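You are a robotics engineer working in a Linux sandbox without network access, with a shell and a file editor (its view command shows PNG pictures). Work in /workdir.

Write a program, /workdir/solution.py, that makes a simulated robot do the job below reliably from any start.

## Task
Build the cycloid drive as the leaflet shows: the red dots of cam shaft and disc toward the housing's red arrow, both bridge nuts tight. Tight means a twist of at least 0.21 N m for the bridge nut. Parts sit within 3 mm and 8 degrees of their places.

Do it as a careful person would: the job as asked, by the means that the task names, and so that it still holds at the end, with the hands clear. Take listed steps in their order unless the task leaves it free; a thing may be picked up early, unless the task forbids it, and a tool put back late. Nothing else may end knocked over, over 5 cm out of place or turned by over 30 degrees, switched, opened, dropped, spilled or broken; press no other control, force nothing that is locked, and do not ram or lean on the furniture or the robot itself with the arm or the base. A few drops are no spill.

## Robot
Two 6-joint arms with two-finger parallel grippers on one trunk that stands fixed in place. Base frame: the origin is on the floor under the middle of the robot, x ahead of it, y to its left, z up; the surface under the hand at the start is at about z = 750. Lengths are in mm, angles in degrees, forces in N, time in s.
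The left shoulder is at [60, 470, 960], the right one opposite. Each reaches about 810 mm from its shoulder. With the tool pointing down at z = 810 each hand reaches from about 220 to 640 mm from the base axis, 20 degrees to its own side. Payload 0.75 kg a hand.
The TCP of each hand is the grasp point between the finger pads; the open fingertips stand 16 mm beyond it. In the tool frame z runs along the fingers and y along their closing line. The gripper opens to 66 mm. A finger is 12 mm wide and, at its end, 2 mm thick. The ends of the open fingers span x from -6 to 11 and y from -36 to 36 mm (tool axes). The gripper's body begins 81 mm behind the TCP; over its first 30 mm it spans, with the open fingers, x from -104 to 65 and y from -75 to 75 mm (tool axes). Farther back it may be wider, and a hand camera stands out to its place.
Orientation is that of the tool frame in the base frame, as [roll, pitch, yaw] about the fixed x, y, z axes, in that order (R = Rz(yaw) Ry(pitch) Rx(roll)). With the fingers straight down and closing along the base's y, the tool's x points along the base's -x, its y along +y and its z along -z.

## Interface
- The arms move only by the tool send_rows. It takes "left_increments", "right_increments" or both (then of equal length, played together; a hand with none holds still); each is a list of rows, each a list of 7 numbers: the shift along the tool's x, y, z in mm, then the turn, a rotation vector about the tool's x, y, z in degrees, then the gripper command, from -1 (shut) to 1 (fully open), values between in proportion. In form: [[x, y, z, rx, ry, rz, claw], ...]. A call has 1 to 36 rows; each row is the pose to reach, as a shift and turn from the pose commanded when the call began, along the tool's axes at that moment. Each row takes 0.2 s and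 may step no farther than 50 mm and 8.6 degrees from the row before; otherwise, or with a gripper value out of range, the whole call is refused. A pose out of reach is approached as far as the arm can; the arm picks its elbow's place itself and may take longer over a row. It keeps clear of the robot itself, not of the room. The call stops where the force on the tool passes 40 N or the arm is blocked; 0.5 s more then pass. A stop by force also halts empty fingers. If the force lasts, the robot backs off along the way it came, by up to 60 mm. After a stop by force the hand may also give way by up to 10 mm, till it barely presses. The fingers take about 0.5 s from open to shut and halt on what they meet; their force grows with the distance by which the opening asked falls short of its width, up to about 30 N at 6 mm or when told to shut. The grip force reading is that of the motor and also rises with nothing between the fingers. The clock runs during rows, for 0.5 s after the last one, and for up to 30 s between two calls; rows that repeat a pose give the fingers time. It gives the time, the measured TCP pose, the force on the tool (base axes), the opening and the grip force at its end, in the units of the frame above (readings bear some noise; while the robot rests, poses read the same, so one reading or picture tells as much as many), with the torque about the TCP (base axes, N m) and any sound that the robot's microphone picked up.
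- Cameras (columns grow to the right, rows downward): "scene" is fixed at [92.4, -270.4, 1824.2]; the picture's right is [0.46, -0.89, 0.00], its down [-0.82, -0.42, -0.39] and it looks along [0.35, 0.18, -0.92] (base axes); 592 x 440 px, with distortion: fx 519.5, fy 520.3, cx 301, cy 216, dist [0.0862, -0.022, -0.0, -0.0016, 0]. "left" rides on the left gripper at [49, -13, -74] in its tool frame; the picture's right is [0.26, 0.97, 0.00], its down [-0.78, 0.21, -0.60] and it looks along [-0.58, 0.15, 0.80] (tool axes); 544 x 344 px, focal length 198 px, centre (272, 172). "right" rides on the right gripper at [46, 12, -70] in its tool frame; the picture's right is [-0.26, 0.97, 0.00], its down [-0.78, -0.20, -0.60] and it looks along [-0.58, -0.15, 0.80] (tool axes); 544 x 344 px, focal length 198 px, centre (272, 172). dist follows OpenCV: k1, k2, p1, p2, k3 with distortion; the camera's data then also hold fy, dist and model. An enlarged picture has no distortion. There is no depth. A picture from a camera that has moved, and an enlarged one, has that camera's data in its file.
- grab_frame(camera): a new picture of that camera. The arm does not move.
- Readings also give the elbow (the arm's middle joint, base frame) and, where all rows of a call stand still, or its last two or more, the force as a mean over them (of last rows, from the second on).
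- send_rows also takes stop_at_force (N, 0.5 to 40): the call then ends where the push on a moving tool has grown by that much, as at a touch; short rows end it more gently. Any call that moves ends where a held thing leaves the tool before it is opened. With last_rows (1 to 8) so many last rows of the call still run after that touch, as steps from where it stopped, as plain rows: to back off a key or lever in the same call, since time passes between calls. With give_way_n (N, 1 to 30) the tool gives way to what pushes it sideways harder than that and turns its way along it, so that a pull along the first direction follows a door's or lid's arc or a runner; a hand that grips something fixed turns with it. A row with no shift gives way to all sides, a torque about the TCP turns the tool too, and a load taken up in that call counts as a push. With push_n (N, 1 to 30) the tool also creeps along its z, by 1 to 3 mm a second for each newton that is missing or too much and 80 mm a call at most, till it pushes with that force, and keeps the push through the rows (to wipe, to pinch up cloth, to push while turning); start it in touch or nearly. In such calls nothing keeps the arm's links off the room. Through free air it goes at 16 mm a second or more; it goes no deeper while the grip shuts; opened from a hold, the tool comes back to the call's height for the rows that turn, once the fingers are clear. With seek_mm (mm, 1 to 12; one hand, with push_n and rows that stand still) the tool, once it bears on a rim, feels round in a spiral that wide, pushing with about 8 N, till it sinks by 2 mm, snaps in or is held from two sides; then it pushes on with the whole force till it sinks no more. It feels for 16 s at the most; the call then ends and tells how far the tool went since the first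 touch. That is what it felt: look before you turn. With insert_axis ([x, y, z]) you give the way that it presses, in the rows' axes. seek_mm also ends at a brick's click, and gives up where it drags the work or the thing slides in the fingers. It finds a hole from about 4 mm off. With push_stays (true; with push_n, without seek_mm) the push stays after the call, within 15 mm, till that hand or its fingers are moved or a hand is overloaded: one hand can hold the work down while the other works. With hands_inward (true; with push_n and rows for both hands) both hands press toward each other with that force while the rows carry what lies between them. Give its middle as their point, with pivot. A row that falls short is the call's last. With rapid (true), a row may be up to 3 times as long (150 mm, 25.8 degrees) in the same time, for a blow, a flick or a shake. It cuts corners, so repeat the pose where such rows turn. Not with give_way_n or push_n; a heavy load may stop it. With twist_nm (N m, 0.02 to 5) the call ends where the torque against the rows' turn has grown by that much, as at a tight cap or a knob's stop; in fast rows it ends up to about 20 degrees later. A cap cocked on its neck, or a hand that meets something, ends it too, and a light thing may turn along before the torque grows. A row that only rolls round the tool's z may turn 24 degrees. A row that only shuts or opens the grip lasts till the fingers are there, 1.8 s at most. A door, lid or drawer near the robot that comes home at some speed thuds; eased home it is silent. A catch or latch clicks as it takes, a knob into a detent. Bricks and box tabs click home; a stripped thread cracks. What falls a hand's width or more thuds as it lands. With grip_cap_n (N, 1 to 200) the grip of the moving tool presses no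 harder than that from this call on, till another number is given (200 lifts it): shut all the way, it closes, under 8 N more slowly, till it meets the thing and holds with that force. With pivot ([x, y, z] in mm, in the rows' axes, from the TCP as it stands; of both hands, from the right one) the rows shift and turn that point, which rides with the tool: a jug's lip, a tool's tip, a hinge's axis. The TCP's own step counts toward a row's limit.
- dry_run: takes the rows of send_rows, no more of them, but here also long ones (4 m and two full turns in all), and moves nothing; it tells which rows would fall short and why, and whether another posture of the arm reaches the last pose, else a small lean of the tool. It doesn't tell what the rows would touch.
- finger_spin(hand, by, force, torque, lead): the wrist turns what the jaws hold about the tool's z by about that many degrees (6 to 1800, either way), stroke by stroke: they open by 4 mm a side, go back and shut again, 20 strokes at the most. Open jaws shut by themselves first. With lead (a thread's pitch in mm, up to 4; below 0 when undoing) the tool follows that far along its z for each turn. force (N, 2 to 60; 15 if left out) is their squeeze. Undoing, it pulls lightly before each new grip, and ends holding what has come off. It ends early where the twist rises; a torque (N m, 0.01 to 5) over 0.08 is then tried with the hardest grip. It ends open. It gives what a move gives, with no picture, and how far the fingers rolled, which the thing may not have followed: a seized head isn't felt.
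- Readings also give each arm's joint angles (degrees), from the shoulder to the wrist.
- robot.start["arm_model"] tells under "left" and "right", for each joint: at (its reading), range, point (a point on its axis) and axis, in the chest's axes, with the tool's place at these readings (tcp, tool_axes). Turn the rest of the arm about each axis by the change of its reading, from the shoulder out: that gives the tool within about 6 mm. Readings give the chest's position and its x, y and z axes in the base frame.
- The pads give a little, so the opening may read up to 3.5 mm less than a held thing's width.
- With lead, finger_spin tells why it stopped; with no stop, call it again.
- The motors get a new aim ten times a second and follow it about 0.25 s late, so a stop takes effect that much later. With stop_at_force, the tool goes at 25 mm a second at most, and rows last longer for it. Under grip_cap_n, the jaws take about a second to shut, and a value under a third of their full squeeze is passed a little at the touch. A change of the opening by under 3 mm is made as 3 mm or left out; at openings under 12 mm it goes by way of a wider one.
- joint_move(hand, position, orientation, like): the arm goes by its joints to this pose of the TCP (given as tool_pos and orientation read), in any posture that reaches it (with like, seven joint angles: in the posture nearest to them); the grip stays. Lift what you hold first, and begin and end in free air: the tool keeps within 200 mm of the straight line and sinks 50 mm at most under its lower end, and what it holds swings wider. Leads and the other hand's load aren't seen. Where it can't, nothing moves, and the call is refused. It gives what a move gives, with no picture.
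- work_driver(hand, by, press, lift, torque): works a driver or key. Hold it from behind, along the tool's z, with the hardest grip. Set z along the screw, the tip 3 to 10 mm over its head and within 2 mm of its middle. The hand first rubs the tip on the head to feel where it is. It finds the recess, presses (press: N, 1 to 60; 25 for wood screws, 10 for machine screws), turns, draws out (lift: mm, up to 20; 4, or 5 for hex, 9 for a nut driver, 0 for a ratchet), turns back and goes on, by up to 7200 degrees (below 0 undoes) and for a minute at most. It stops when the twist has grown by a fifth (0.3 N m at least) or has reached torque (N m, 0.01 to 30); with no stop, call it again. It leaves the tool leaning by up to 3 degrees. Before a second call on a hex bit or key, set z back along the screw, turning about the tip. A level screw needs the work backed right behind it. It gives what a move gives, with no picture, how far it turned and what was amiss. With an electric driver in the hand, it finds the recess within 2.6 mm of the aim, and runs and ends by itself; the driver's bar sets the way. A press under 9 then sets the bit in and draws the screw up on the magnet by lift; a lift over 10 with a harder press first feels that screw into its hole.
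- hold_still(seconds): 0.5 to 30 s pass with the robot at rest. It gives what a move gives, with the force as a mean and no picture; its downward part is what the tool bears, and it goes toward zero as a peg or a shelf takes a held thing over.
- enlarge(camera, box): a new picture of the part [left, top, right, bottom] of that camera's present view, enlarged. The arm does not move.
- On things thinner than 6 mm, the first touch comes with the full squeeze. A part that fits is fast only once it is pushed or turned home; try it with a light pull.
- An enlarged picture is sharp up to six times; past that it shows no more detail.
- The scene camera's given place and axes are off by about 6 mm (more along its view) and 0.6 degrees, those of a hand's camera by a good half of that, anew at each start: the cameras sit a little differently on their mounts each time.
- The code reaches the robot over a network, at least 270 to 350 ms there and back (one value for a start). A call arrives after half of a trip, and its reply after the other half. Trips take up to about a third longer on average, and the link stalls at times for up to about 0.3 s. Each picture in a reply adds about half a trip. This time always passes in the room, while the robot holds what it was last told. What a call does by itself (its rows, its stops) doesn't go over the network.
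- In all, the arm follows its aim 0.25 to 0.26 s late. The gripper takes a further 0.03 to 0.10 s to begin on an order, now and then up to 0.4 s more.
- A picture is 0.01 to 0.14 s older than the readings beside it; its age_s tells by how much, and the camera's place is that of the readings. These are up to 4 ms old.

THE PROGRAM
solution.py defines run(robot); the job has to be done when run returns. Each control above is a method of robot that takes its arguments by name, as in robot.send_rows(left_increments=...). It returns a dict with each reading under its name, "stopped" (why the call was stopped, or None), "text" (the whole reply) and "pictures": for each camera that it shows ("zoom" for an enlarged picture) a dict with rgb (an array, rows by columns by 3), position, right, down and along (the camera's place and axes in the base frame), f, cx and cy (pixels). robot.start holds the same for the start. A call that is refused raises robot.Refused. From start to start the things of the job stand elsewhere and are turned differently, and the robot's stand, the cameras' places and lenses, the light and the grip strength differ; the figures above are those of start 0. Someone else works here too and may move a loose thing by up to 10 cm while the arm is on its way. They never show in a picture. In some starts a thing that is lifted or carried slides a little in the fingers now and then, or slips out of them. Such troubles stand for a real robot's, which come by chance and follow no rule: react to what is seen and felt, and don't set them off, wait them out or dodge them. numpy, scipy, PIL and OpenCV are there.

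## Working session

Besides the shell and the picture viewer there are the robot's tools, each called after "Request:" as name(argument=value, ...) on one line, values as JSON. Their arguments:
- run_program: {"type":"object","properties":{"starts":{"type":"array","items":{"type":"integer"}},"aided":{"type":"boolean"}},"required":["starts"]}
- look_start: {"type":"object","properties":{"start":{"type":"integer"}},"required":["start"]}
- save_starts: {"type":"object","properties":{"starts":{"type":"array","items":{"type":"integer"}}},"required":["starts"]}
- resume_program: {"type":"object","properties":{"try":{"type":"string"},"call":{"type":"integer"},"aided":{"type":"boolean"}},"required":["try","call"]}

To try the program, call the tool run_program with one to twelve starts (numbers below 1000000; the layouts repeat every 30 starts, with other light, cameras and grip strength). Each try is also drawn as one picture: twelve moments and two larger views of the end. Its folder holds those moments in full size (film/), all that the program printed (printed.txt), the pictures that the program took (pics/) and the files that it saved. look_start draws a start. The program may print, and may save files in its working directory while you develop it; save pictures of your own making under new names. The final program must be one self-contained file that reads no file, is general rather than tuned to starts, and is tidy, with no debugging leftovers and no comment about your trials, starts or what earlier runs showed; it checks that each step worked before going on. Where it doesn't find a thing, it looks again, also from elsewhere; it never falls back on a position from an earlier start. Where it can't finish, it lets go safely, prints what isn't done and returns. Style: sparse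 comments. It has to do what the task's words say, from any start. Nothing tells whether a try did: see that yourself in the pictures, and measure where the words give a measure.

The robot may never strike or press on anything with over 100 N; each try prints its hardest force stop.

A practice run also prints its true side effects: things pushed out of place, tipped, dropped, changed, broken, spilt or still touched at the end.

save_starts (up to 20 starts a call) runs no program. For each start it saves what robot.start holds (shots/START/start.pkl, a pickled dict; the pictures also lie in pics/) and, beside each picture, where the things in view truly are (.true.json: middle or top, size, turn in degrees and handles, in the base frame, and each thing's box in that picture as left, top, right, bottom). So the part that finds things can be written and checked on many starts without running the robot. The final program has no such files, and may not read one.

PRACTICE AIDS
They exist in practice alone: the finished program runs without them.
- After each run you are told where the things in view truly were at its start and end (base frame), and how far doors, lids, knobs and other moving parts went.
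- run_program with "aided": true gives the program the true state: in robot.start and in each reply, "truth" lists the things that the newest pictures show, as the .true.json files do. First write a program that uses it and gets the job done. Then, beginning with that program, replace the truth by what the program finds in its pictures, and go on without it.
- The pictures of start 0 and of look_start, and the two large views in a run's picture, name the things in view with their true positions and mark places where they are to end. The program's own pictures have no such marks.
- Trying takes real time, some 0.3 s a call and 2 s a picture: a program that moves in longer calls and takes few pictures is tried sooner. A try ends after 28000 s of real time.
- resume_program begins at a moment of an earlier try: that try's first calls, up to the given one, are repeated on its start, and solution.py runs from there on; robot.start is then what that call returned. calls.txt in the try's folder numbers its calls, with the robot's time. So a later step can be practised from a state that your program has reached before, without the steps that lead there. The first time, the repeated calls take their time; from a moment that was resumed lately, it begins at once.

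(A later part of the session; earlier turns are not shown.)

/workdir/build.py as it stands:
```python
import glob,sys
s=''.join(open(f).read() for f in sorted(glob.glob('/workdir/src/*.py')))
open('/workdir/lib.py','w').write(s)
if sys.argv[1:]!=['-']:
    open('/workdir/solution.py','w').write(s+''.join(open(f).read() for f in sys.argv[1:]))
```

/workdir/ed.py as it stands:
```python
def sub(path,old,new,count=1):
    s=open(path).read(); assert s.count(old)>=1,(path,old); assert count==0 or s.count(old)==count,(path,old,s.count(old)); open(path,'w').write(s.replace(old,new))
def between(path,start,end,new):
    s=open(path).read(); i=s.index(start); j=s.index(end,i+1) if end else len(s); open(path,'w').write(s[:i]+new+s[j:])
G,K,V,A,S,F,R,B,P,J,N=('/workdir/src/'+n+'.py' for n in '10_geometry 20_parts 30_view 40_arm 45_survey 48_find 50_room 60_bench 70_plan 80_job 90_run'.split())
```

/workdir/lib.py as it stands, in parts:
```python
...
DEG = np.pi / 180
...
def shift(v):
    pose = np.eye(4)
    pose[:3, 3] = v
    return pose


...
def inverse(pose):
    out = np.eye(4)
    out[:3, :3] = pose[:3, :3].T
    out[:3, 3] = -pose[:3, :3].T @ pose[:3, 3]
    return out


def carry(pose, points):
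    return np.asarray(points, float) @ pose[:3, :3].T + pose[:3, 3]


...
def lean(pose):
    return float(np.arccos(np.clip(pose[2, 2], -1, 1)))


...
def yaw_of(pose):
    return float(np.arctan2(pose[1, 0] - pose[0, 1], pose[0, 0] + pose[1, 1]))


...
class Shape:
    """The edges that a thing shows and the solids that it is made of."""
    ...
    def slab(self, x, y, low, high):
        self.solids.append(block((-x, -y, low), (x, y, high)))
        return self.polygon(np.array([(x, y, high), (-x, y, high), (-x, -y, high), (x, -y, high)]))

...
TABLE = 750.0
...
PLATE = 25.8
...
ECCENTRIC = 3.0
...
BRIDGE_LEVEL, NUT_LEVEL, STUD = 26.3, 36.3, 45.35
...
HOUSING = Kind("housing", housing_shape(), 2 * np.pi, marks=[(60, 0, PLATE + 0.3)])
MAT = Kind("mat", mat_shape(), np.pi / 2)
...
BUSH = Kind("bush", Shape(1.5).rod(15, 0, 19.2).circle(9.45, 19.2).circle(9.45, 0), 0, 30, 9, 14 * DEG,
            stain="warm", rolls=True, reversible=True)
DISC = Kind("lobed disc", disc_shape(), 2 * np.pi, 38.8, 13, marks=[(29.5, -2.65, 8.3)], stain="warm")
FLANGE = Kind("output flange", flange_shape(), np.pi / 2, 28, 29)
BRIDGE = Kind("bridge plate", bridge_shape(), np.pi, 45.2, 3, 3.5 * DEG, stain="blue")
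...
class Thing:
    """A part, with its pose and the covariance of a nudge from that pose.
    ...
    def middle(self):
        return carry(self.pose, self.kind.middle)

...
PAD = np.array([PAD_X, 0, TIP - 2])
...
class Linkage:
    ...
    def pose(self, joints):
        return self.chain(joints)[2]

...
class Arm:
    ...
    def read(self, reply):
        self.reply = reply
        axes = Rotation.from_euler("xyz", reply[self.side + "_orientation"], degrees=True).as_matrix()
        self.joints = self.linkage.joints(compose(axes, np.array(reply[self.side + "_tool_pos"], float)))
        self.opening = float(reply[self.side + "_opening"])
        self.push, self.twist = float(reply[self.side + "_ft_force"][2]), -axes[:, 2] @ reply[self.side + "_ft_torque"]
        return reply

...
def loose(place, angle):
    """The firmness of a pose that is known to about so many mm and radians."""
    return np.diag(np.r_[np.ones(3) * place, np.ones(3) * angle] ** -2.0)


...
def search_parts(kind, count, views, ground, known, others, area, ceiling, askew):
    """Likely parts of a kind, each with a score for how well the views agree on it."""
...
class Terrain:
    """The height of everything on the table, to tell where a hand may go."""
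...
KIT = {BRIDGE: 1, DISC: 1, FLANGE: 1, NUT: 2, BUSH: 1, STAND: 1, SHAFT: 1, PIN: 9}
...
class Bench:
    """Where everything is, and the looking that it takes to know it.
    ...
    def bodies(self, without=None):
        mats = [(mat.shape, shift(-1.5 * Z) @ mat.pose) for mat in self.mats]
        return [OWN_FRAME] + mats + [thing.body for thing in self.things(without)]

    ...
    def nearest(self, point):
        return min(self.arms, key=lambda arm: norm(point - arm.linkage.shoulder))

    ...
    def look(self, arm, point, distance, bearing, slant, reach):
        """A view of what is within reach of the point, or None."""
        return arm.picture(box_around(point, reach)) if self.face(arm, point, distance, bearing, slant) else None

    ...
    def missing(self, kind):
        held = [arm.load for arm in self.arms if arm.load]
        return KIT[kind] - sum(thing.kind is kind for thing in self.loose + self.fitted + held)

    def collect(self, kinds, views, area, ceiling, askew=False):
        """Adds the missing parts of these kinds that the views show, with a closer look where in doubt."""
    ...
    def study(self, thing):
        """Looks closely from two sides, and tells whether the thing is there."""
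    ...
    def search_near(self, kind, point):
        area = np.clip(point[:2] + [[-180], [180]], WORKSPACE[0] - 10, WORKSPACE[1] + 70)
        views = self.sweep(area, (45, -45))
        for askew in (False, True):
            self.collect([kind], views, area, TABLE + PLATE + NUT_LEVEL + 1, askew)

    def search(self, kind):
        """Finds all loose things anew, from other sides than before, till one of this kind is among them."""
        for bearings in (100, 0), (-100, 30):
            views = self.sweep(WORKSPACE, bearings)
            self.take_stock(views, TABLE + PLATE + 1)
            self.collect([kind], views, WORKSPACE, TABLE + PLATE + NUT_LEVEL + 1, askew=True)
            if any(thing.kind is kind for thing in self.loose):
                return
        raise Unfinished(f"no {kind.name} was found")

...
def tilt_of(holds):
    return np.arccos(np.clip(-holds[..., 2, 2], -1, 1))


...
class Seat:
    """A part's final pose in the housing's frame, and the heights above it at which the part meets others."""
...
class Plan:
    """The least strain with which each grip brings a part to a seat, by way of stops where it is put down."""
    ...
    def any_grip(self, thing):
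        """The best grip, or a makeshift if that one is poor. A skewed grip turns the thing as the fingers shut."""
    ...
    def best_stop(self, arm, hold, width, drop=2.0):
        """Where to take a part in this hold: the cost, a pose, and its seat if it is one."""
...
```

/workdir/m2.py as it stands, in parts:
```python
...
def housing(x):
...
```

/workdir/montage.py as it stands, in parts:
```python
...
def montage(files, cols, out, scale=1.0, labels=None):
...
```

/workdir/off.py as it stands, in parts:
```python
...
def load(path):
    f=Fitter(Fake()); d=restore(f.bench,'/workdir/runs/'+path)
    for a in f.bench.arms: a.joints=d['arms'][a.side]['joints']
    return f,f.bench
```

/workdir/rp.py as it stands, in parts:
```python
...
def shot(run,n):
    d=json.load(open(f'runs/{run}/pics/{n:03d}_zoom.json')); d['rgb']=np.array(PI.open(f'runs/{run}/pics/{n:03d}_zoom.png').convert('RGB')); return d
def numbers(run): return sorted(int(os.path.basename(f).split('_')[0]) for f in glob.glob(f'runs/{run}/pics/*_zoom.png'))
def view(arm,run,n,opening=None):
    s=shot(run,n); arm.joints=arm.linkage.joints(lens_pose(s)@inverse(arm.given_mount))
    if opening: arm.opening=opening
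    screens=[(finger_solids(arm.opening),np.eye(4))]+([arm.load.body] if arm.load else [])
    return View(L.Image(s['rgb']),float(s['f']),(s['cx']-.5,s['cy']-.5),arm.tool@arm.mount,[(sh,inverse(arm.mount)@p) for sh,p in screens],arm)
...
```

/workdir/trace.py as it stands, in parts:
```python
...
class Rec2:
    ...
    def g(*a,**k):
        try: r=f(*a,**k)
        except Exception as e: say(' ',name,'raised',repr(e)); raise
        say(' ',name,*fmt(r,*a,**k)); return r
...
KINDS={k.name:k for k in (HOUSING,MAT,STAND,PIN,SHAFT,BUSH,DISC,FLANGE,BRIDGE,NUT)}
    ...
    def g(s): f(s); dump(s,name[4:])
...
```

View /workdir/v/m.png

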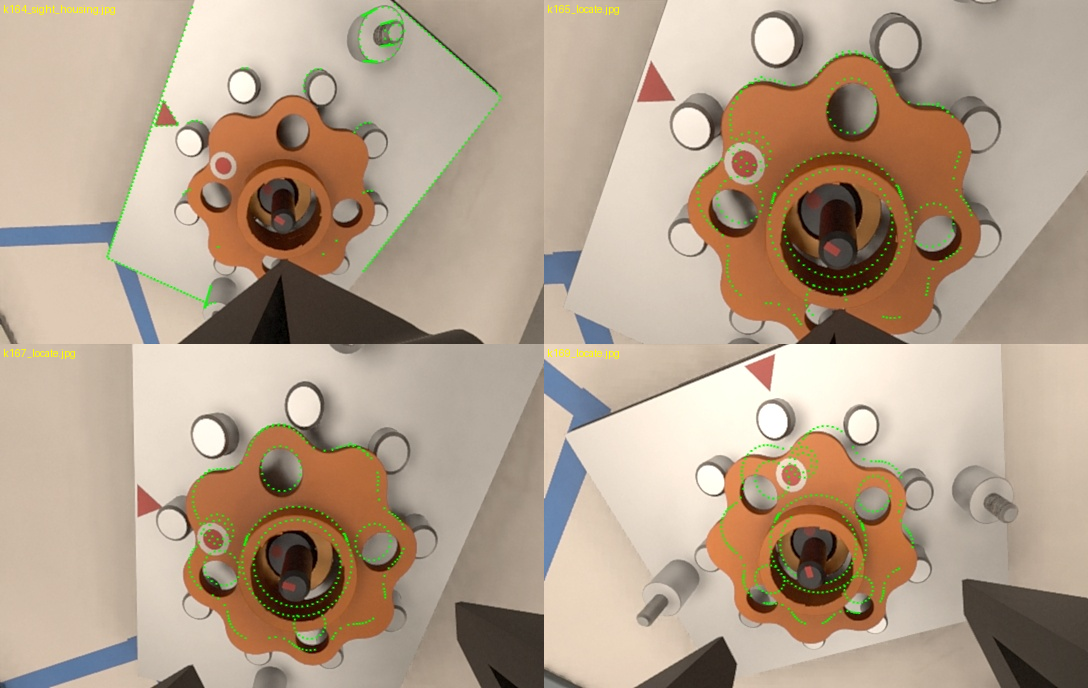

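```bash
cd /workdir; cat > e13.py <<'E'
exec(open('ed.py').read())
sub(B,"""    def search(self, kind):
""",'''    def search_aloft(self, kind):
        """Looks for a part with a hole that has been caught on the work, above what lies beneath it."""
        centre, found = self.housing.pose[:3, 3] + Z * PLATE, []
        views = [self.look(self.nearest(centre), centre + Z * 30, 230, bearing, 20, 65 + kind.radius)
                 for bearing in (70, 0, -70)]
        for level, askew in itertools.product(np.arange(9, 46, 9), (False, True)):
            ground = Terrain([(Shape().slab(80, 80, 0, level), shift(centre))])
            found += search_parts(kind, 1, [view for view in views if view], ground, [], self.bodies(),
                                  centre[:2] + [[-55], [55]], np.inf, askew)
        for thing in sorted(found, key=lambda guess: -guess.score)[:2]:
            if self.missing(kind) and thing.score > 0.45 and self.study(thing):
                self.loose.append(thing)

    def search(self, kind):
''')
sub(B,"""            self.collect([kind], views, area, TABLE + PLATE + NUT_LEVEL + 1, askew)

""","""            self.collect([kind], views, area, TABLE + PLATE + NUT_LEVEL + 1, askew)
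        if kind in (BUSH, DISC, FLANGE, BRIDGE) and self.missing(kind):
            self.search_aloft(kind)

""")
E
python3 e13.py; python3 build.py -
cat > q5.py <<'E'
from rp import *
import time
run='059_start169'
class R: start=pickle.load(open('shots/0/start.pkl','rb'))
b=Bench(R); d=pickle.load(open(f'runs/{run}/state_f1405.pkl','rb')); KINDS={k.name:k for k in list(KIT)+[MAT]}
T=lambda L:[Thing(KINDS[n],p) for n,p in L]
b.housing=Thing(HOUSING,d['housing']); b.mats=T(d['mats']); b.loose=T(d['loose']); b.fitted=T(d['fitted']); b.extent=d['extent']
for a in b.arms:
    e=dict(d['arms'][a.side]); w=e.pop('wide'); a.__dict__.update(e); a.opening=66
a=b.arms[1]
for n in numbers(run):
    if 1322<n<1362: s=shot(run,n); print(n,s['position'],round(s['f']))
import sys
ns=[int(x) for x in sys.argv[1:]]
if ns:
    it=iter(ns*3); Bench.look=lambda s,*x: view(a,run,next(it),66)
    _sp=L.search_parts
    def sp(*x):
        t0=time.time(); r=_sp(*x); print(round(time.time()-t0,1),[(t.middle.round(1).tolist(),round(lean(t.pose)/DEG),round(t.score,2)) for t in sorted(r,key=lambda t:-t.score)[:2]]); return r
    L.search_parts=sp
    b.search_aloft(DISC); t=b.loose[-1]; print(t.kind.name,t.middle,lean(t.pose)/DEG,yaw_of(inverse(b.housing.pose)@t.pose)/DEG, b.housing.pose[:3,3])
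    seats=[Seat(ECCENTRIC * X, 0, (19.2,))]
    p=Plan(b,t,seats,True); g=p.any_grip(t); print(g.cost,g.arm.side,carry(g.hold,PAD),tilt_of(g.hold)/DEG); print(p.best_stop(g.arm,g.hold,g.width))
E
python3 q5.py
```

```text
1325 [325.7, -49.5, 936.0] 466
1334 [335.1, -52.9, 945.8] 221
1336 [335.0, -52.9, 946.4] 528
1338 [335.1, -52.7, 947.0] 1194
1343 [374.4, 194.1, 907.9] 801
1346 [457.5, 325.1, 911.5] 1098
1350 [397.2, 252.2, 883.0] 660
1357 [334.4, 30.9, 940.2] 622
1359 [334.5, 30.8, 940.2] 233
```

```bash
cd /workdir; cat q5.py; cat e13.py; ls runs/059_start169/pics | tail -60 | tr '\n' ' '
```

```text
from rp import *
import time
run='059_start169'
class R: start=pickle.load(open('shots/0/start.pkl','rb'))
b=Bench(R); d=pickle.load(open(f'runs/{run}/state_f1405.pkl','rb')); KINDS={k.name:k for k in list(KIT)+[MAT]}
T=lambda L:[Thing(KINDS[n],p) for n,p in L]
b.housing=Thing(HOUSING,d['housing']); b.mats=T(d['mats']); b.loose=T(d['loose']); b.fitted=T(d['fitted']); b.extent=d['extent']
for a in b.arms:
    e=dict(d['arms'][a.side]); w=e.pop('wide'); a.__dict__.update(e); a.opening=66
a=b.arms[1]
for n in numbers(run):
    if 1322<n<1362: s=shot(run,n); print(n,s['position'],round(s['f']))
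import sys
ns=[int(x) for x in sys.argv[1:]]
if ns:
    it=iter(ns*3); Bench.look=lambda s,*x: view(a,run,next(it),66)
    _sp=L.search_parts
    def sp(*x):
        t0=time.time(); r=_sp(*x); print(round(time.time()-t0,1),[(t.middle.round(1).tolist(),round(lean(t.pose)/DEG),round(t.score,2)) for t in sorted(r,key=lambda t:-t.score)[:2]]); return r
    L.search_parts=sp
    b.search_aloft(DISC); t=b.loose[-1]; print(t.kind.name,t.middle,lean(t.pose)/DEG,yaw_of(inverse(b.housing.pose)@t.pose)/DEG, b.housing.pose[:3,3])
    seats=[Seat(ECCENTRIC * X, 0, (19.2,))]
    p=Plan(b,t,seats,True); g=p.any_grip(t); print(g.cost,g.arm.side,carry(g.hold,PAD),tilt_of(g.hold)/DEG); print(p.best_stop(g.arm,g.hold,g.width))
exec(open('ed.py').read())
sub(B,"""    def search(self, kind):
""",'''    def search_aloft(self, kind):
        """Looks for a part with a hole that has been caught on the work, above what lies beneath it."""
        centre, found = self.housing.pose[:3, 3] + Z * PLATE, []
        views = [self.look(self.nearest(centre), centre + Z * 30, 230, bearing, 20, 65 + kind.radius)
                 for bearing in (70, 0, -70)]
        for level, askew in itertools.product(np.arange(9, 46, 9), (False, True)):
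            ground = Terrain([(Shape().slab(80, 80, 0, level), shift(centre))])
            found += search_parts(kind, 1, [view for view in views if view], ground, [], self.bodies(),
                                  centre[:2] + [[-55], [55]], np.inf, askew)
        for thing in sorted(found, key=lambda guess: -guess.score)[:2]:
            if self.missing(kind) and thing.score > 0.45 and self.study(thing):
                self.loose.append(thing)

    def search(self, kind):
''')
sub(B,"""            self.collect([kind], views, area, TABLE + PLATE + NUT_LEVEL + 1, askew)

""","""            self.collect([kind], views, area, TABLE + PLATE + NUT_LEVEL + 1, askew)
        if kind in (BUSH, DISC, FLANGE, BRIDGE) and self.missing(kind):
            self.search_aloft(kind)

""")
881_zoom.json 881_zoom.png 884_zoom.json 884_zoom.png 887_zoom.json 887_zoom.png 891_zoom.json 891_zoom.png 898_zoom.json 898_zoom.png 907_zoom.json 907_zoom.png 910_zoom.json 910_zoom.png 916_zoom.json 916_zoom.png 919_zoom.json 919_zoom.png 922_zoom.json 922_zoom.png 925_zoom.json 925_zoom.png 928_zoom.json 928_zoom.png 931_zoom.json 931_zoom.png 934_zoom.json 934_zoom.png 937_zoom.json 937_zoom.png 940_zoom.json 940_zoom.png 943_zoom.json 943_zoom.png 946_zoom.json 946_zoom.png 949_zoom.json 949_zoom.png 952_zoom.json 952_zoom.png 955_zoom.json 955_zoom.png 958_zoom.json 958_zoom.png 961_zoom.json 961_zoom.png 965_zoom.json 965_zoom.png 968_zoom.json 968_zoom.png 972_zoom.json 972_zoom.png 979_zoom.json 979_zoom.png 990_zoom.json 990_zoom.png 997_zoom.json 997_zoom.png 999_zoom.json 999_zoom.png 
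```

```bash
cd /workdir; cat rp.py; cat montage.py; ls runs/059_start169/pics/*.png | sed 's/.*\///' | sort -n | tail -50 | tr '\n' ' '; tail -40 runs/059_start169/printed.txt; ls runs/059_start169 | tail -30; nproc
```

```text
# offline replay of a clean run's survey
import sys,glob,json,pickle,os,numpy as np
from PIL import Image as PI
import lib as L
from lib import *
np.set_printoptions(precision=2,suppress=True,linewidth=200)
U=np.r_[1,1,1,DEG,DEG,DEG]
def shot(run,n):
    d=json.load(open(f'runs/{run}/pics/{n:03d}_zoom.json')); d['rgb']=np.array(PI.open(f'runs/{run}/pics/{n:03d}_zoom.png').convert('RGB')); return d
def numbers(run): return sorted(int(os.path.basename(f).split('_')[0]) for f in glob.glob(f'runs/{run}/pics/*_zoom.png'))
def view(arm,run,n,opening=None):
    s=shot(run,n); arm.joints=arm.linkage.joints(lens_pose(s)@inverse(arm.given_mount))
    if opening: arm.opening=opening
    screens=[(finger_solids(arm.opening),np.eye(4))]+([arm.load.body] if arm.load else [])
    return View(L.Image(s['rgb']),float(s['f']),(s['cx']-.5,s['cy']-.5),arm.tool@arm.mount,[(sh,inverse(arm.mount)@p) for sh,p in screens],arm)
def survey(run):
    path=f'v/survey_{run}.pkl'; S=run.split('start')[1]
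    class R: start=pickle.load(open(f'shots/{S}/start.pkl','rb'))
    b=Bench(R)
    if not os.path.exists(path):
        ns=numbers(run)
        def send(a,p): a.aim=a.joints=p[-1]; a.opening=(a.claw+1)*33
        def jump(a,j): a.aim=a.joints=j
        def picture(a,pts):
            was=a.joints; v=view(a,run,ns.pop(0))
            if np.abs(was-a.joints).max()>8*DEG: print('diverged',ns[0],(was-a.joints)/DEG)
            return v
        Arm.send,Arm.jump,Arm.picture=send,jump,picture
        b.survey()
        pickle.dump(dict(err=[a.errors for a in b.arms],h=b.housing.pose,mats=[m.pose for m in b.mats],loose=[(t.kind.name,t.pose) for t in b.loose]),open(path,'wb'))
    d=pickle.load(open(path,'rb'))
    for a,e in zip(b.arms,d['err']): a.errors=e
    K={k.name:k for k in KIT}
    b.housing=Thing(HOUSING,d['h']); b.mats=[Thing(MAT,p) for p in d['mats']]; b.loose=[Thing(K[n],p) for n,p in d['loose']]; b.extent=b.housing.corners
    return b
def keep(view,items,name):
    im=np.clip(255*(view.rgb/230.)**.7,0,255).astype(np.uint8)
    for sh,T,oth in items:
        P,_,_=view.contour(sh,T,oth)
        for u in view.project(P): cv2.circle(im,tuple(int(round(a*16)) for a in u),8,(0,255,0),-1,cv2.LINE_AA,4)
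    cv2.imwrite(f'v/{name}.png',im[...,::-1])
if __name__=='__main__':
    b=survey(sys.argv[1]); print(sys.argv[1],b.housing.pose[:3,3],yaw_of(b.housing.pose)/DEG)
    for a in b.arms: print(a.errors[:12]/DEG,a.errors[12:]/U)
    for t in b.mats+b.loose: print(t.kind.name,t.middle.round(),round(lean(t.pose)/DEG),round(yaw_of(t.pose)/DEG))
import sys, numpy as np
from PIL import Image, ImageDraw
def montage(files, cols, out, scale=1.0, labels=None):
    ims=[Image.open(f).convert('RGB') if isinstance(f,str) else Image.fromarray(f) for f in files]
    ims=[i.resize((int(i.width*scale),int(i.height*scale)),Image.LANCZOS) if scale!=1 else i for i in ims]
    w=max(i.width for i in ims);h=max(i.height for i in ims)
    rows=(len(ims)+cols-1)//cols
    M=Image.new('RGB',(w*cols,h*rows))
    d=ImageDraw.Draw(M)
    for k,i in enumerate(ims):
        M.paste(i,((k%cols)*w,(k//cols)*h))
        d.text(((k%cols)*w+3,(k//cols)*h+3),str(labels[k] if labels else k),fill=(255,255,0))
    M.save(out)
if __name__=='__main__':
    montage(sys.argv[4:],int(sys.argv[2]),sys.argv[1],float(sys.argv[3]),[f.split('/')[-1] for f in sys.argv[4:]])
1699_zoom.png 1702_zoom.png 1705_zoom.png 1708_zoom.png 1711_zoom.png 1714_zoom.png 1717_zoom.png 1720_zoom.png 1723_zoom.png 1726_zoom.png 1729_zoom.png 1732_zoom.png 1735_zoom.png 1738_zoom.png 1741_zoom.png 1744_zoom.png 1747_zoom.png 1750_zoom.png 1753_zoom.png 1758_zoom.png 1761_zoom.png 1764_zoom.png 1767_zoom.png 1770_zoom.png 1773_zoom.png 1776_zoom.png 1779_zoom.png 1782_zoom.png 1785_zoom.png 1788_zoom.png 1791_zoom.png 1794_zoom.png 1797_zoom.png 1800_zoom.png 1803_zoom.png 1806_zoom.png 1809_zoom.png 1812_zoom.png 1815_zoom.png 1818_zoom.png 1821_zoom.png 1824_zoom.png 1827_zoom.png 1830_zoom.png 1833_zoom.png 1836_zoom.png 1840_zoom.png 1844_zoom.png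 1847_zoom.png 1850_zoom.png Not done: the disc, the flange, the bridge, the nuts; no lobed disc was found.
state_f1139.pkl
state_f1163.pkl
state_f1209.pkl
state_f1266.pkl
state_f1316.pkl
state_f1405.pkl
state_f243.pkl
state_f266.pkl
state_f289.pkl
state_f314.pkl
state_f340.pkl
state_f365.pkl
state_f392.pkl
state_f418.pkl
state_f445.pkl
state_f468.pkl
state_f526.pkl
state_f590.pkl
state_f651.pkl
state_f697.pkl
state_f759.pkl
state_f817.pkl
state_f840.pkl
state_f896.pkl
state_f919.pkl
state_f948.pkl
state_f997.pkl
state_pins.pkl
state_shaft.pkl
trace.txt
2
```

```bash
cd /workdir; ls src; wc -l src/*; grep -n "def search_near" -A45 src/*bench* | head -120
```

```text
10_geometry.py
20_parts.py
30_view.py
40_arm.py
45_survey.py
48_find.py
50_room.py
60_bench.py
70_plan.py
80_job.py
90_run.py
   199 src/10_geometry.py
   209 src/20_parts.py
   199 src/30_view.py
   300 src/40_arm.py
    88 src/45_survey.py
   298 src/48_find.py
   124 src/50_room.py
   276 src/60_bench.py
   221 src/70_plan.py
   587 src/80_job.py
    20 src/90_run.py
  2521 total
226:    def search_near(self, kind, point):
227-        area = np.clip(point[:2] + [[-180], [180]], WORKSPACE[0] - 10, WORKSPACE[1] + 70)
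228-        views = self.sweep(area, (45, -45))
229-        for askew in (False, True):
230-            self.collect([kind], views, area, TABLE + PLATE + NUT_LEVEL + 1, askew)
231-        if kind in (BUSH, DISC, FLANGE, BRIDGE) and self.missing(kind):
232-            self.search_aloft(kind)
233-
234-    def search_aloft(self, kind):
235-        """Looks for a part with a hole that has been caught on the work, above what lies beneath it."""
236-        centre, found = self.housing.pose[:3, 3] + Z * PLATE, []
237-        views = [self.look(self.nearest(centre), centre + Z * 30, 230, bearing, 20, 65 + kind.radius)
238-                 for bearing in (70, 0, -70)]
239-        for level, askew in itertools.product(np.arange(9, 46, 9), (False, True)):
240-            ground = Terrain([(Shape().slab(80, 80, 0, level), shift(centre))])
241-            found += search_parts(kind, 1, [view for view in views if view], ground, [], self.bodies(),
242-                                  centre[:2] + [[-55], [55]], np.inf, askew)
243-        for thing in sorted(found, key=lambda guess: -guess.score)[:2]:
244-            if self.missing(kind) and thing.score > 0.45 and self.study(thing):
245-                self.loose.append(thing)
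246-
247-    def search(self, kind):
248-        """Finds all loose things anew, from other sides than before, till one of this kind is among them."""
249-        for bearings in (100, 0), (-100, 30):
250-            views = self.sweep(WORKSPACE, bearings)
251-            self.take_stock(views, TABLE + PLATE + 1)
252-            self.collect([kind], views, WORKSPACE, TABLE + PLATE + NUT_LEVEL + 1, askew=True)
253-            if any(thing.kind is kind for thing in self.loose):
254-                return
255-        raise Unfinished(f"no {kind.name} was found")
256-
257-    def free_spots(self, thing):
258-        """Level places with room to put the thing down: some between the arms, and more around the housing."""
259-        terrain, room = self.terrain(thing), int(thing.kind.span / 2 + 10)
260-        corners = np.concatenate([other.corners[:, :2] for other in self.mats + [self.housing]])
261-        planes, points = ConvexHull(corners).equations, ground_points(*WORKSPACE, 10)
262-        points[:, 2] = terrain.height(points)
263-        rim = points[:, None] + polar(room - 4, np.arange(12) * np.pi / 6)
264-        points = points[((points[:, :2] @ planes[:, :2].T + planes[:, 2]).max(1) < 10)
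265-                        & (terrain.height(rim, 4).max(1) - terrain.height(rim).min(1) < 1)
266-                        & (terrain.height(points, int(0.7 * room)) < points[:, 2] + 1)
267-                        & (points[:, 2] < TABLE + MAT_HEIGHT + 1)]
268-        shafts = [(other.middle, 75) for other in self.loose if other.kind is SHAFT and other is not thing]
269-        for centre, distance in shafts + [(spot, 25 + room) for spot in self.bad_spots]:
270-            points = points[np.linalg.norm((points - centre)[:, :2], axis=1) > distance]
271-        spots, shoulders = [], np.array([arm.linkage.shoulder for arm in self.arms])
```

```bash
cd /workdir; grep -n "" runs/059_start169/trace.txt | tail -60 | cut -c1-220; python3 - <<'E'
from rp import *
from montage import montage
run='059_start169'
ns=[n for n in numbers(run) if n>1330][:48]
print(ns)
montage([f'runs/{run}/pics/{n:03d}_zoom.png' for n in ns],8,'v/m.png',0.36,ns)
E
```

```text
560:  2397 #1308   see sight_housing housing k156 sc 0.72 sh 0.41 d [-0.26 -0.13 -0.01  0.08 -0.19  0.02]
561:  2399 #1310   see locate bush k157 sc 0.79 sh 0.62 d [-0.4  -0.03 -0.53  1.24  1.12  0.12]
562:  2399 #1310   locate (array([-0.32, -0.24, -0.53]), 1.7) bush yaw 0.2 None
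563:  2399 #1310   confirm True
564:  2399 #1310   install DONE bush cpu 249
565:  2400 #1312   see sight_housing housing k158 sc 0.68 sh 0.37 d [ 0.33 -0.01  0.02  0.1  -0.18 -0.  ]
566:  2402 #1314   see locate cam shaft k159 sc 0.62 sh 0.44 d [-0.53 -0.8  -2.07 -0.    1.26 -4.08]
567:  2402 #1314   locate (array([-0.01, -0.97, -2.07]), 1.3) cam shaft yaw -4.7 None
568:  2404 #1316   bar k160 sc 0.73 sh 1.00 scale 11.8 yaw -3.7 d [-0.64 -0.04  0.61 -0.01 -0.02  0.96] None
569:  2404 #1316 STATE bush
570:  2404 #1316 STATE f1316
571:  2424 #1323   study lobed disc k161 n2 sc 0.89 [ 358.65 -230.68  767.17] lean 0.1 d [   0.08    0.83   -0.83   -0.08   -0.02 -179.89]
572:  2424 #1323   any_grip 0.7 right width 38.8 at [ 0.  0. 14.] hand tilt 0
573:  2431 #1327   see grip lobed disc k163 sc 0.86 sh 0.97 d [ 0.05  0.23 -0.3   0.05  0.14  0.1 ]
574:  2437 #1330   descend [-0.01 -0.73 -0.57] F[-1. -2.  2.] op54.6
575:  2438 #1331   grip right lobed disc [ 359. -231.  768.] lean 0 tilt 0 [-1.25 -1.22 -1.47 -0.35 -0.01 -0.09] F[-2. -1.  4.] op36.7
576:  2438 #1331   best_stop right 0.6 seat [367. -20. 776.] 0
577:  2438 #1331   best_stop right 0.6 seat [367. -20. 776.] 0
578:  2444 #1332 STOPPED send_rows stopped in row 21 (right hand): the held thing left the tool; the commanded pose is now the measured one
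579:  2448 #1334   insert raised Stopped('stopped in row 21 (right hand): the held thing left the tool; the commanded pose is now the measured one')
580:  2449 #1336   see sight_housing housing k164 sc 0.85 sh 0.48 d [ 0.16 -0.15 -0.1   0.02  0.08 -0.04]
581:  2451 #1338   see locate lobed disc k165 sc 0.31 sh 0.89 d [0. 0. 0. 0. 0. 0.]
582:  2455 #1341   see sight_housing housing k166 sc 0.76 sh 0.44 d [-0.14  0.2   0.1   0.07  0.02  0.05]
583:  2456 #1343   see locate lobed disc k167 sc 0.29 sh 0.94 d [0. 0. 0. 0. 0. 0.]
584:  2461 #1346   see sight_housing housing k168 sc 0.76 sh 0.57 d [ 0.09  0.22 -0.1   0.16  0.06 -0.  ]
585:  2463 #1348   see locate lobed disc k169 sc 0.20 sh 0.86 d [0. 0. 0. 0. 0. 0.]
586:  2468 #1351   see sight_housing housing k170 sc 0.80 sh 0.64 d [-0.6   1.3   0.26  0.17  0.03  0.03]
587:  2470 #1353   see locate lobed disc k171 sc 0.25 sh 0.84 d [0. 0. 0. 0. 0. 0.]
588:  2470 #1353   locate None lobed disc yaw 0.4 None
589:  2470 #1353   confirm False
590:  2549 #1405   sweep 17 views
591:  2549 #1405   collect cpu 257 ['lobed disc'] []
592:  2549 #1405   collect cpu 262 ['lobed disc'] []
593:  2549 #1405   search_near lobed disc [363.81 -22.71 866.29]
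594:  2549 #1405 STATE f1405
595:  2780 #1553   sweep 49 views
596:  2780 #1553   collect cpu 272 ['bridge plate'] [(476, -287, 770, 0, 0.93)]
597:  2780 #1553   collect cpu 274 ['lobed disc'] []
598:  2780 #1553   collect cpu 277 ['output flange'] [(377, -384, 779, 0, 0.84)]
599:  2780 #1553   collect cpu 281 ['bush', 'bridge nut'] [(442, 376, 766, 0, 0.84), (423, 313, 766, 0, 0.79)]
600:  2780 #1553   collect cpu 285 ['stand'] [(345, 214, 761, 0, 0.74)]
601:  2780 #1553   collect cpu 285 ['cam shaft'] []
602:  2780 #1553   collect cpu 285 ['ring pin'] []
603:  2812 #1559   study lobed disc k172 n2 sc 0.14 [390.53 -87.73 804.44] lean 144.1 d [  0.2   -4.74   6.56 173.91 -34.9  -30.61]
604:  2826 #1565   study lobed disc k174 n2 sc 0.17 [375.47 -75.24 804.07] lean 144.2 d [  0.21  -4.74   6.57  -5.82 145.83 105.35]
605:  2840 #1571   study lobed disc k176 n2 sc 0.14 [ 416.37 -128.4   781.9 ] lean 36.3 d [   0.      0.      0.      3.57   79.94 -108.73]
606:  2840 #1571   collect cpu 294 ['lobed disc'] []
607:  3135 #1758   sweep 62 views
608:  3135 #1758   collect cpu 305 ['bridge plate'] [(475, -286, 770, 0, 0.95)]
609:  3135 #1758   collect cpu 307 ['lobed disc'] []
610:  3135 #1758   collect cpu 310 ['output flange'] [(376, -384, 779, 0, 0.84)]
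611:  3135 #1758   collect cpu 316 ['bush', 'bridge nut'] [(443, 378, 766, 0, 0.88), (424, 311, 766, 0, 0.81)]
612:  3135 #1758   collect cpu 322 ['stand'] [(346, 214, 761, 0, 0.75)]
613:  3135 #1758   collect cpu 322 ['cam shaft'] []
614:  3135 #1758   collect cpu 322 ['ring pin'] []
615:  3175 #1765   study lobed disc k178 n2 sc 0.14 [403.41 -74.4  774.26] lean 138.9 d [   4.1    -3.41    6.1   141.35  -24.6  -108.7 ]
616:  3189 #1771   study lobed disc k180 n2 sc 0.18 [345.95 -55.6  817.28] lean 139.1 d [  4.2   -3.25   6.12 120.61 133.07 -12.08]
617:  3189 #1771   collect cpu 331 ['lobed disc'] []
618:  3189 #1771   search raised Unfinished('no lobed disc was found')
619:  3189 #1771   install raised Unfinished('no lobed disc was found')
[1334, 1336, 1338, 1343, 1346, 1350, 1357, 1359, 1377, 1381, 1383, 1385, 1387, 1389, 1393, 1396, 1400, 1410, 1412, 1415, 1417, 1420, 1422, 1425, 1427, 1430, 1433, 1436, 1439, 1442, 1445, 1448, 1451, 1454, 1457, 1460, 1464, 1467, 1470, 1473, 1476, 1479, 1482, 1485, 1488, 1491, 1495, 1498]
```

View /workdir/v/m.png

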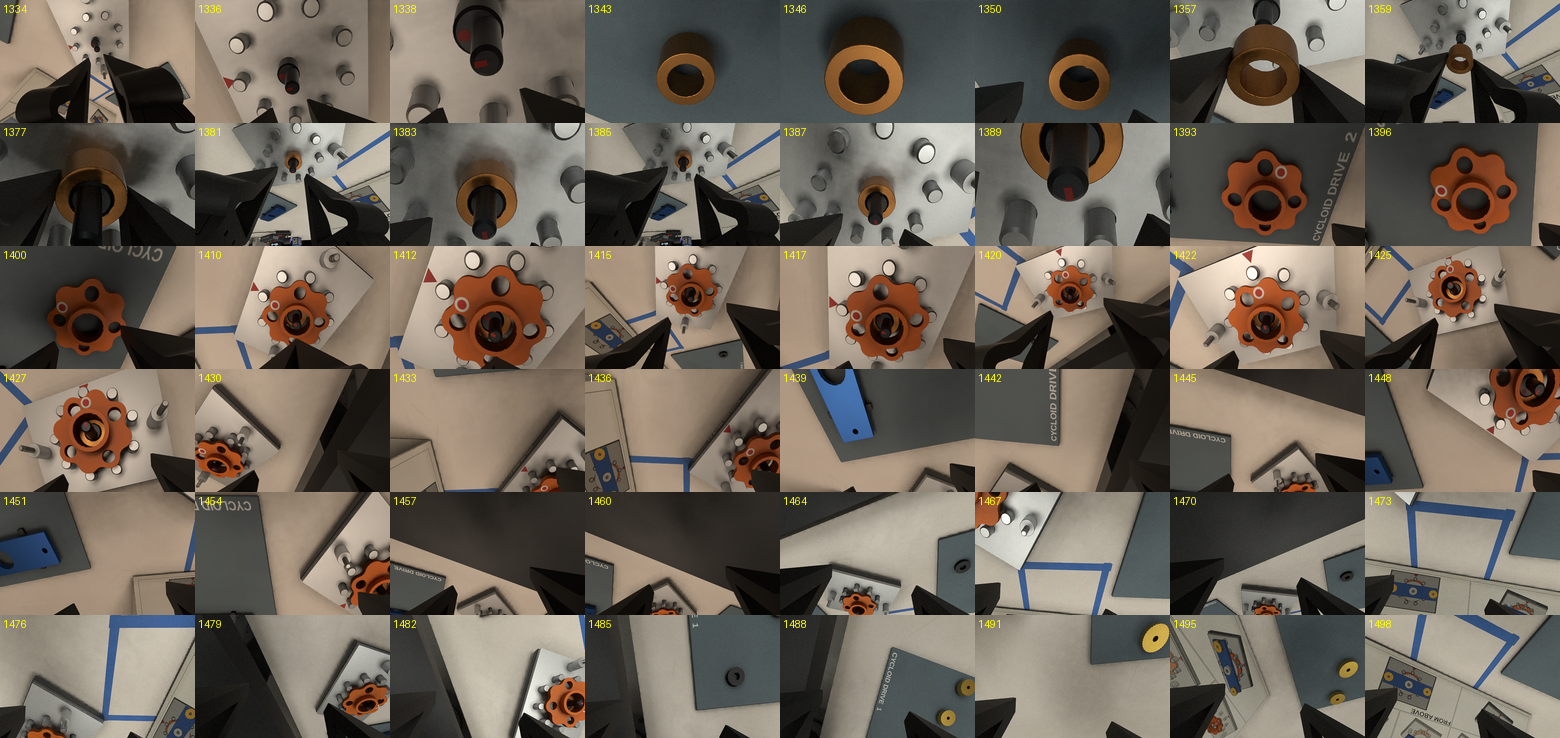

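```bash
cd /workdir; python3 build.py - ; time python3 q5.py 1410 1415 1425 2>&1 | tail -22
```

```text
1338 [335.1, -52.7, 947.0] 1194
1343 [374.4, 194.1, 907.9] 801
1346 [457.5, 325.1, 911.5] 1098
1350 [397.2, 252.2, 883.0] 660
1357 [334.4, 30.9, 940.2] 622
1359 [334.5, 30.8, 940.2] 233
0.4 [([364.0, -16.4, 803.4], 2, np.float64(0.84))]
1.6 [([364.2, -16.9, 792.1], 178, np.float64(0.72)), ([330.3, -2.0, 817.3], 38, np.float64(0.17))]
0.2 [([364.0, -16.6, 803.8], 2, np.float64(0.79))]
1.8 [([360.6, -17.1, 803.8], 180, np.float64(0.3)), ([363.7, -26.3, 809.8], 160, np.float64(0.26))]
0.2 [([363.6, -17.2, 806.3], 1, np.float64(0.62))]
2.3 [([363.7, -26.3, 818.8], 160, np.float64(0.27)), ([354.6, -17.1, 818.8], 160, np.float64(0.25))]
0.5 [([360.6, -23.2, 821.8], 0, np.float64(0.28)), ([354.6, -14.1, 821.8], 0, np.float64(0.25))]
1.3 [([363.7, -29.3, 827.8], 160, np.float64(0.21)), ([354.6, -50.6, 821.8], 180, np.float64(0.21))]
0.5 [([357.6, -23.2, 830.8], 0, np.float64(0.21)), ([360.6, -32.3, 830.8], 0, np.float64(0.19))]
2.5 [([354.6, 1.1, 836.8], 160, np.float64(0.21)), ([357.6, -50.6, 836.8], 160, np.float64(0.2))]
lobed disc [364.24 -16.81 803.64] 0.00030352943964157594 0.3801663799129628 [364.   -16.82 750.  ]
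0.8805945046560837 right [-0.   0.  14.3] 0.0
(np.float64(0.4301917158248844), array([[  0.84,   0.54,   0.  , 366.51],
       [ -0.54,   0.84,   0.  , -18.45],
       [  0.  ,   0.  ,   1.  , 775.8 ],
       [  0.  ,   0.  ,   0.  ,   1.  ]]), <lib.Seat object at 0x7f2eacbb2f90>)
real	0m14.269s
user	0m14.207s
sys	0m0.228s
```

```bash
cd /workdir; sed -n 150,232p src/60_bench.py; grep -n "def search_parts" -A75 src/48_find.py
```

```text
            mat.pose = upright(mat.pose, TABLE)
        self.take_stock(views, TABLE + MAT_HEIGHT + 1)
        self.extent = self.housing.corners

    def sight_housing(self, arm, reach):
        """The housing's pose as the arm's camera sees it from where it is; None if it has been moved."""
        view = arm.picture(box_around(self.housing.pose[:3, 3] + Z * PLATE, reach))
        seen = Thing(HOUSING, self.housing.pose, np.array([3, 3, 0.8]), np.array([0.3, 0.3, 1.5]) * DEG)
        if sharpen(seen, view, [part.body for part in self.assembly()], 7, least=0.5).score <= 0.5:
            return self.follow_housing(arm)
        self.housing.pose = upright(seen.pose, TABLE)
        return seen.pose

    def follow_housing(self, arm):
        was = self.housing.pose
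        for bearing in (0, 70, -70, 140):
            view = self.look(arm, was[:3, 3] + Z * PLATE, 280, bearing, 20, 170)
            if not view:
                continue
            found, fits = [], []
            for pose in (was @ turn(Z * yaw) for yaw in np.arange(-60, 61, 4) * DEG):
                found += match(view, HOUSING.shape, [pose], grid(120, 3), 3, [p.body for p in self.assembly(pose)])
            for _, pose in sorted(found, key=lambda item: -item[0])[:6]:
                seen = Thing(HOUSING, pose, np.array([5, 5, 1]), np.array([0.3, 0.3, 4]) * DEG)
                fits.append(sharpen(seen, view, [part.body for part in self.assembly(pose)], 6))
            best = max(fits, key=lambda fit: fit.score * min(1, 4 * fit.share), default=None)
            if best and best.score > 0.55 and best.share > 0.15:
                self.housing.pose = upright(best.pose, TABLE)
                return
        raise Unfinished("the housing was lost from sight")

    def missing(self, kind):
        held = [arm.load for arm in self.arms if arm.load]
        return KIT[kind] - sum(thing.kind is kind for thing in self.loose + self.fitted + held)

    def collect(self, kinds, views, area, ceiling, askew=False):
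        """Adds the missing parts of these kinds that the views show, with a closer look where in doubt."""
        ground, refuted = self.ground(), []
        found = [thing for kind in kinds if self.missing(kind) for thing in search_parts(
            kind, self.missing(kind), views, ground, self.things(), self.bodies(), area, ceiling, askew)]
        for thing in sorted(found, key=lambda guess: -guess.score):
            if thing.score < 0.36 or len(refuted) > 4:
                return
            settle(thing, ground)
            if not self.missing(thing.kind) or any(clash(thing, other) for other in self.things()):
                continue
            plain = thing.score > 0.62 and ground.height(thing.middle) <= TABLE + MAT_HEIGHT + 1
            if plain or self.study(thing) and not any(clash(thing, other) for other in self.things()):
                self.loose.append(thing)
            else:
                refuted.append(thing)

    def take_stock(self, views, ceiling):
        self.loose = []
        for kinds in LOOK_ALIKES:
            self.collect(kinds, views, WORKSPACE, ceiling)

    def study(self, thing):
        """Looks closely from two sides, and tells whether the thing is there."""
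        arm, others, kind = self.nearest(thing.middle), self.bodies(thing), thing.kind
        views = []
        for bearing in (60, -60, 0, 130):
            view = len(views) < 2 and self.look(arm, thing.middle, 170, bearing, 30, kind.span / 2 + 8)
            if view and view.contour(*thing.body, others)[2] > 0.6:
                views.append(view)
        if not views or scrutinise(thing, views, others) < kind.least:
            return False
        if kind.stain in ("warm", "blue") and not any(view.coarse(thing.middle, 1.0).likely(kind, thing.middle[None])
                                                      for view in views):
            return False
        settle(thing, self.ground())
        if kind is FLANGE and not tipped(thing):
            views = [self.look(arm, carry(thing.pose, Z * 15), 220, bearing, 62, 42) for bearing in (-45, 0, 45)]
            align_flange(thing, [view for view in views if view], others)
        return True

    def search_near(self, kind, point):
        area = np.clip(point[:2] + [[-180], [180]], WORKSPACE[0] - 10, WORKSPACE[1] + 70)
        views = self.sweep(area, (45, -45))
        for askew in (False, True):
            self.collect([kind], views, area, TABLE + PLATE + NUT_LEVEL + 1, askew)
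        if kind in (BUSH, DISC, FLANGE, BRIDGE) and self.missing(kind):
            self.search_aloft(kind)
192:def search_parts(kind, count, views, ground, known, others, area, ceiling, askew):
193-    """Likely parts of a kind, each with a score for how well the views agree on it."""
194-    step = float(np.clip(kind.span / 28, 1.8, 3.5))
195-    points = ground_points(*area, step)
196-    points[:, 2] = ground.height(points)
197-    points = points[points[:, 2] < ceiling] + Z * RAILS * (kind is BRIDGE)
198-    guesses = [Thing(kind, pose, 2.5, 8 * DEG) for view in views
199-               for pose in candidates(kind, rests(kind, step, askew), view, points, step)]
200-    guesses = [thing for thing in guesses if not any(clash(thing, other) for other in known)]
201-    corners = np.array([thing.corners[::len(kind.corners) // 10 + 1] for thing in guesses])
202-    showing = {thing: [] for thing in guesses}
203-    for view in views if guesses else ():
204-        for thing, seen in zip(guesses, view.shows(corners.reshape(-1, 3), others).reshape(len(guesses), -1)):
205-            if seen.mean() > 0.6:
206-                showing[thing].append((glance(kind, thing.pose, view, step, grid(1.4 * step, step / 2)).max(), view))
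207-    tried, found = [], []
208-    for thing in sorted(guesses, key=lambda guess: -agreement([score for score, _ in showing[guess]])):
209-        if sum(norm(thing.middle - middle) < 7 for middle in tried) > 1 or len(tried) > 10 + 3 * count:
210-            continue
211-        if any(clash(thing, other) for other in found if other.score > 0.6):
212-            continue
213-        tried.append(thing.middle)
214-        best = sorted(showing[thing], key=lambda item: -item[0])[:4]
215-        thing.score = agreement([rating(kind, sharpen(thing, view, others, 4, (1.0, 0.3 * DEG))) for _, view in best])
216-        found.append(thing)
217-    return found
218-
219-
220-def variants(thing):
221-    """The thing, and copies in the poses that it could be mistaken for."""
222-    if thing.kind is SHAFT and lies(thing.pose):
223-        cam, rolls = shift(ECCENTRIC * X), heading(thing.pose[2]) + np.arange(8) * np.pi / 4
224-        return [Thing(SHAFT, thing.pose @ cam @ turn(Z * roll) @ inverse(cam), 3.0, 8 * DEG) for roll in rolls]
225-    if thing.kind is NUT:
226-        return [Thing(NUT, pose, 3.0, 8 * DEG) for pose in (thing.pose, thing.pose @ NUT.flip)]
227-    if thing.kind is BRIDGE:
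228-        return [Thing(BRIDGE, thing.pose @ shift(Y * slide), 3.0, 8 * DEG) for slide in range(-48, 49, 12)]
229-    axis, turns = thing.pose[:3, 2], [np.zeros(3)]
230-    if len(thing.kind.marks):
231-        turns += [axis * k * np.pi / 4 for k in range(1, 8)]
232-    if thing.kind is BUSH:
233-        turns += list(polar(14 * DEG, np.arange(6) * np.pi / 3))
234-    copies = [Thing(thing.kind, thing.pose, 3.0, 8 * DEG) for _ in turns]
235-    for other, vector in zip(copies, turns):
236-        other.turn_by(vector)
237-    if thing.kind in (DISC, FLANGE):
238-        over = shift(Z * (8.1 if thing.kind is DISC else 39.6)) @ turn(X * np.pi)
239-        copies += [Thing(thing.kind, other.pose @ over, 3.0, 8 * DEG) for other in copies]
240-    return copies
241-
242-
243-def scrutinise(thing, views, others):
244-    """Settles the thing's pose by close views, and tells how well they agree with it."""
245-    rated = []
246-    for other in variants(thing):
247-        fits = [sharpen(other, view, others, 7, (0.8, 0.3 * DEG)) for view in views]
248-        score = np.mean([rating(thing.kind, fit) for fit in fits])
249-        red = [is_red for fit in fits
250-               for is_red in fit.view.redness(carry(fit.pose, thing.kind.marks), [(thing.shape, fit.pose)])]
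251-        up = other.pose[2]
252-        favour = {NUT: up[2] < -0.7, SHAFT: up[0], FLANGE: 2 * (up[2] > 0)}.get(thing.kind, 0)
253-        rated.append((score + 0.2 * np.mean(red + [0]) + 0.06 * favour, score, other.pose))
254-    _, score, thing.pose = max(rated, key=lambda item: item[0])
255-    return score
256-
257-
258-def align_flange(flange, views, others):
259-    """Turns the flange's pose to where low views show its pins."""
260-    pins, spins = flange_pins(), np.arange(0, 90, 0.5) * DEG
261-    total = np.zeros(len(spins))
262-    for view in views:
263-        seen = Thing(FLANGE, flange.pose, 2.0, 0.5 * DEG)
264-        pose = sharpen(seen, view, others).pose
265-        small, plate = view.coarse(seen.middle, 2.0), Shape().rod(36, 17.3, 22.3)
266-        outlines = [small.contour(pins, pose @ turn(Z * spin), others + [(plate, pose)]) for spin in spins]
267-        total += np.array([len(points) and len(points) * small.scan(points, normals, np.zeros((1, 3)))[0]
```

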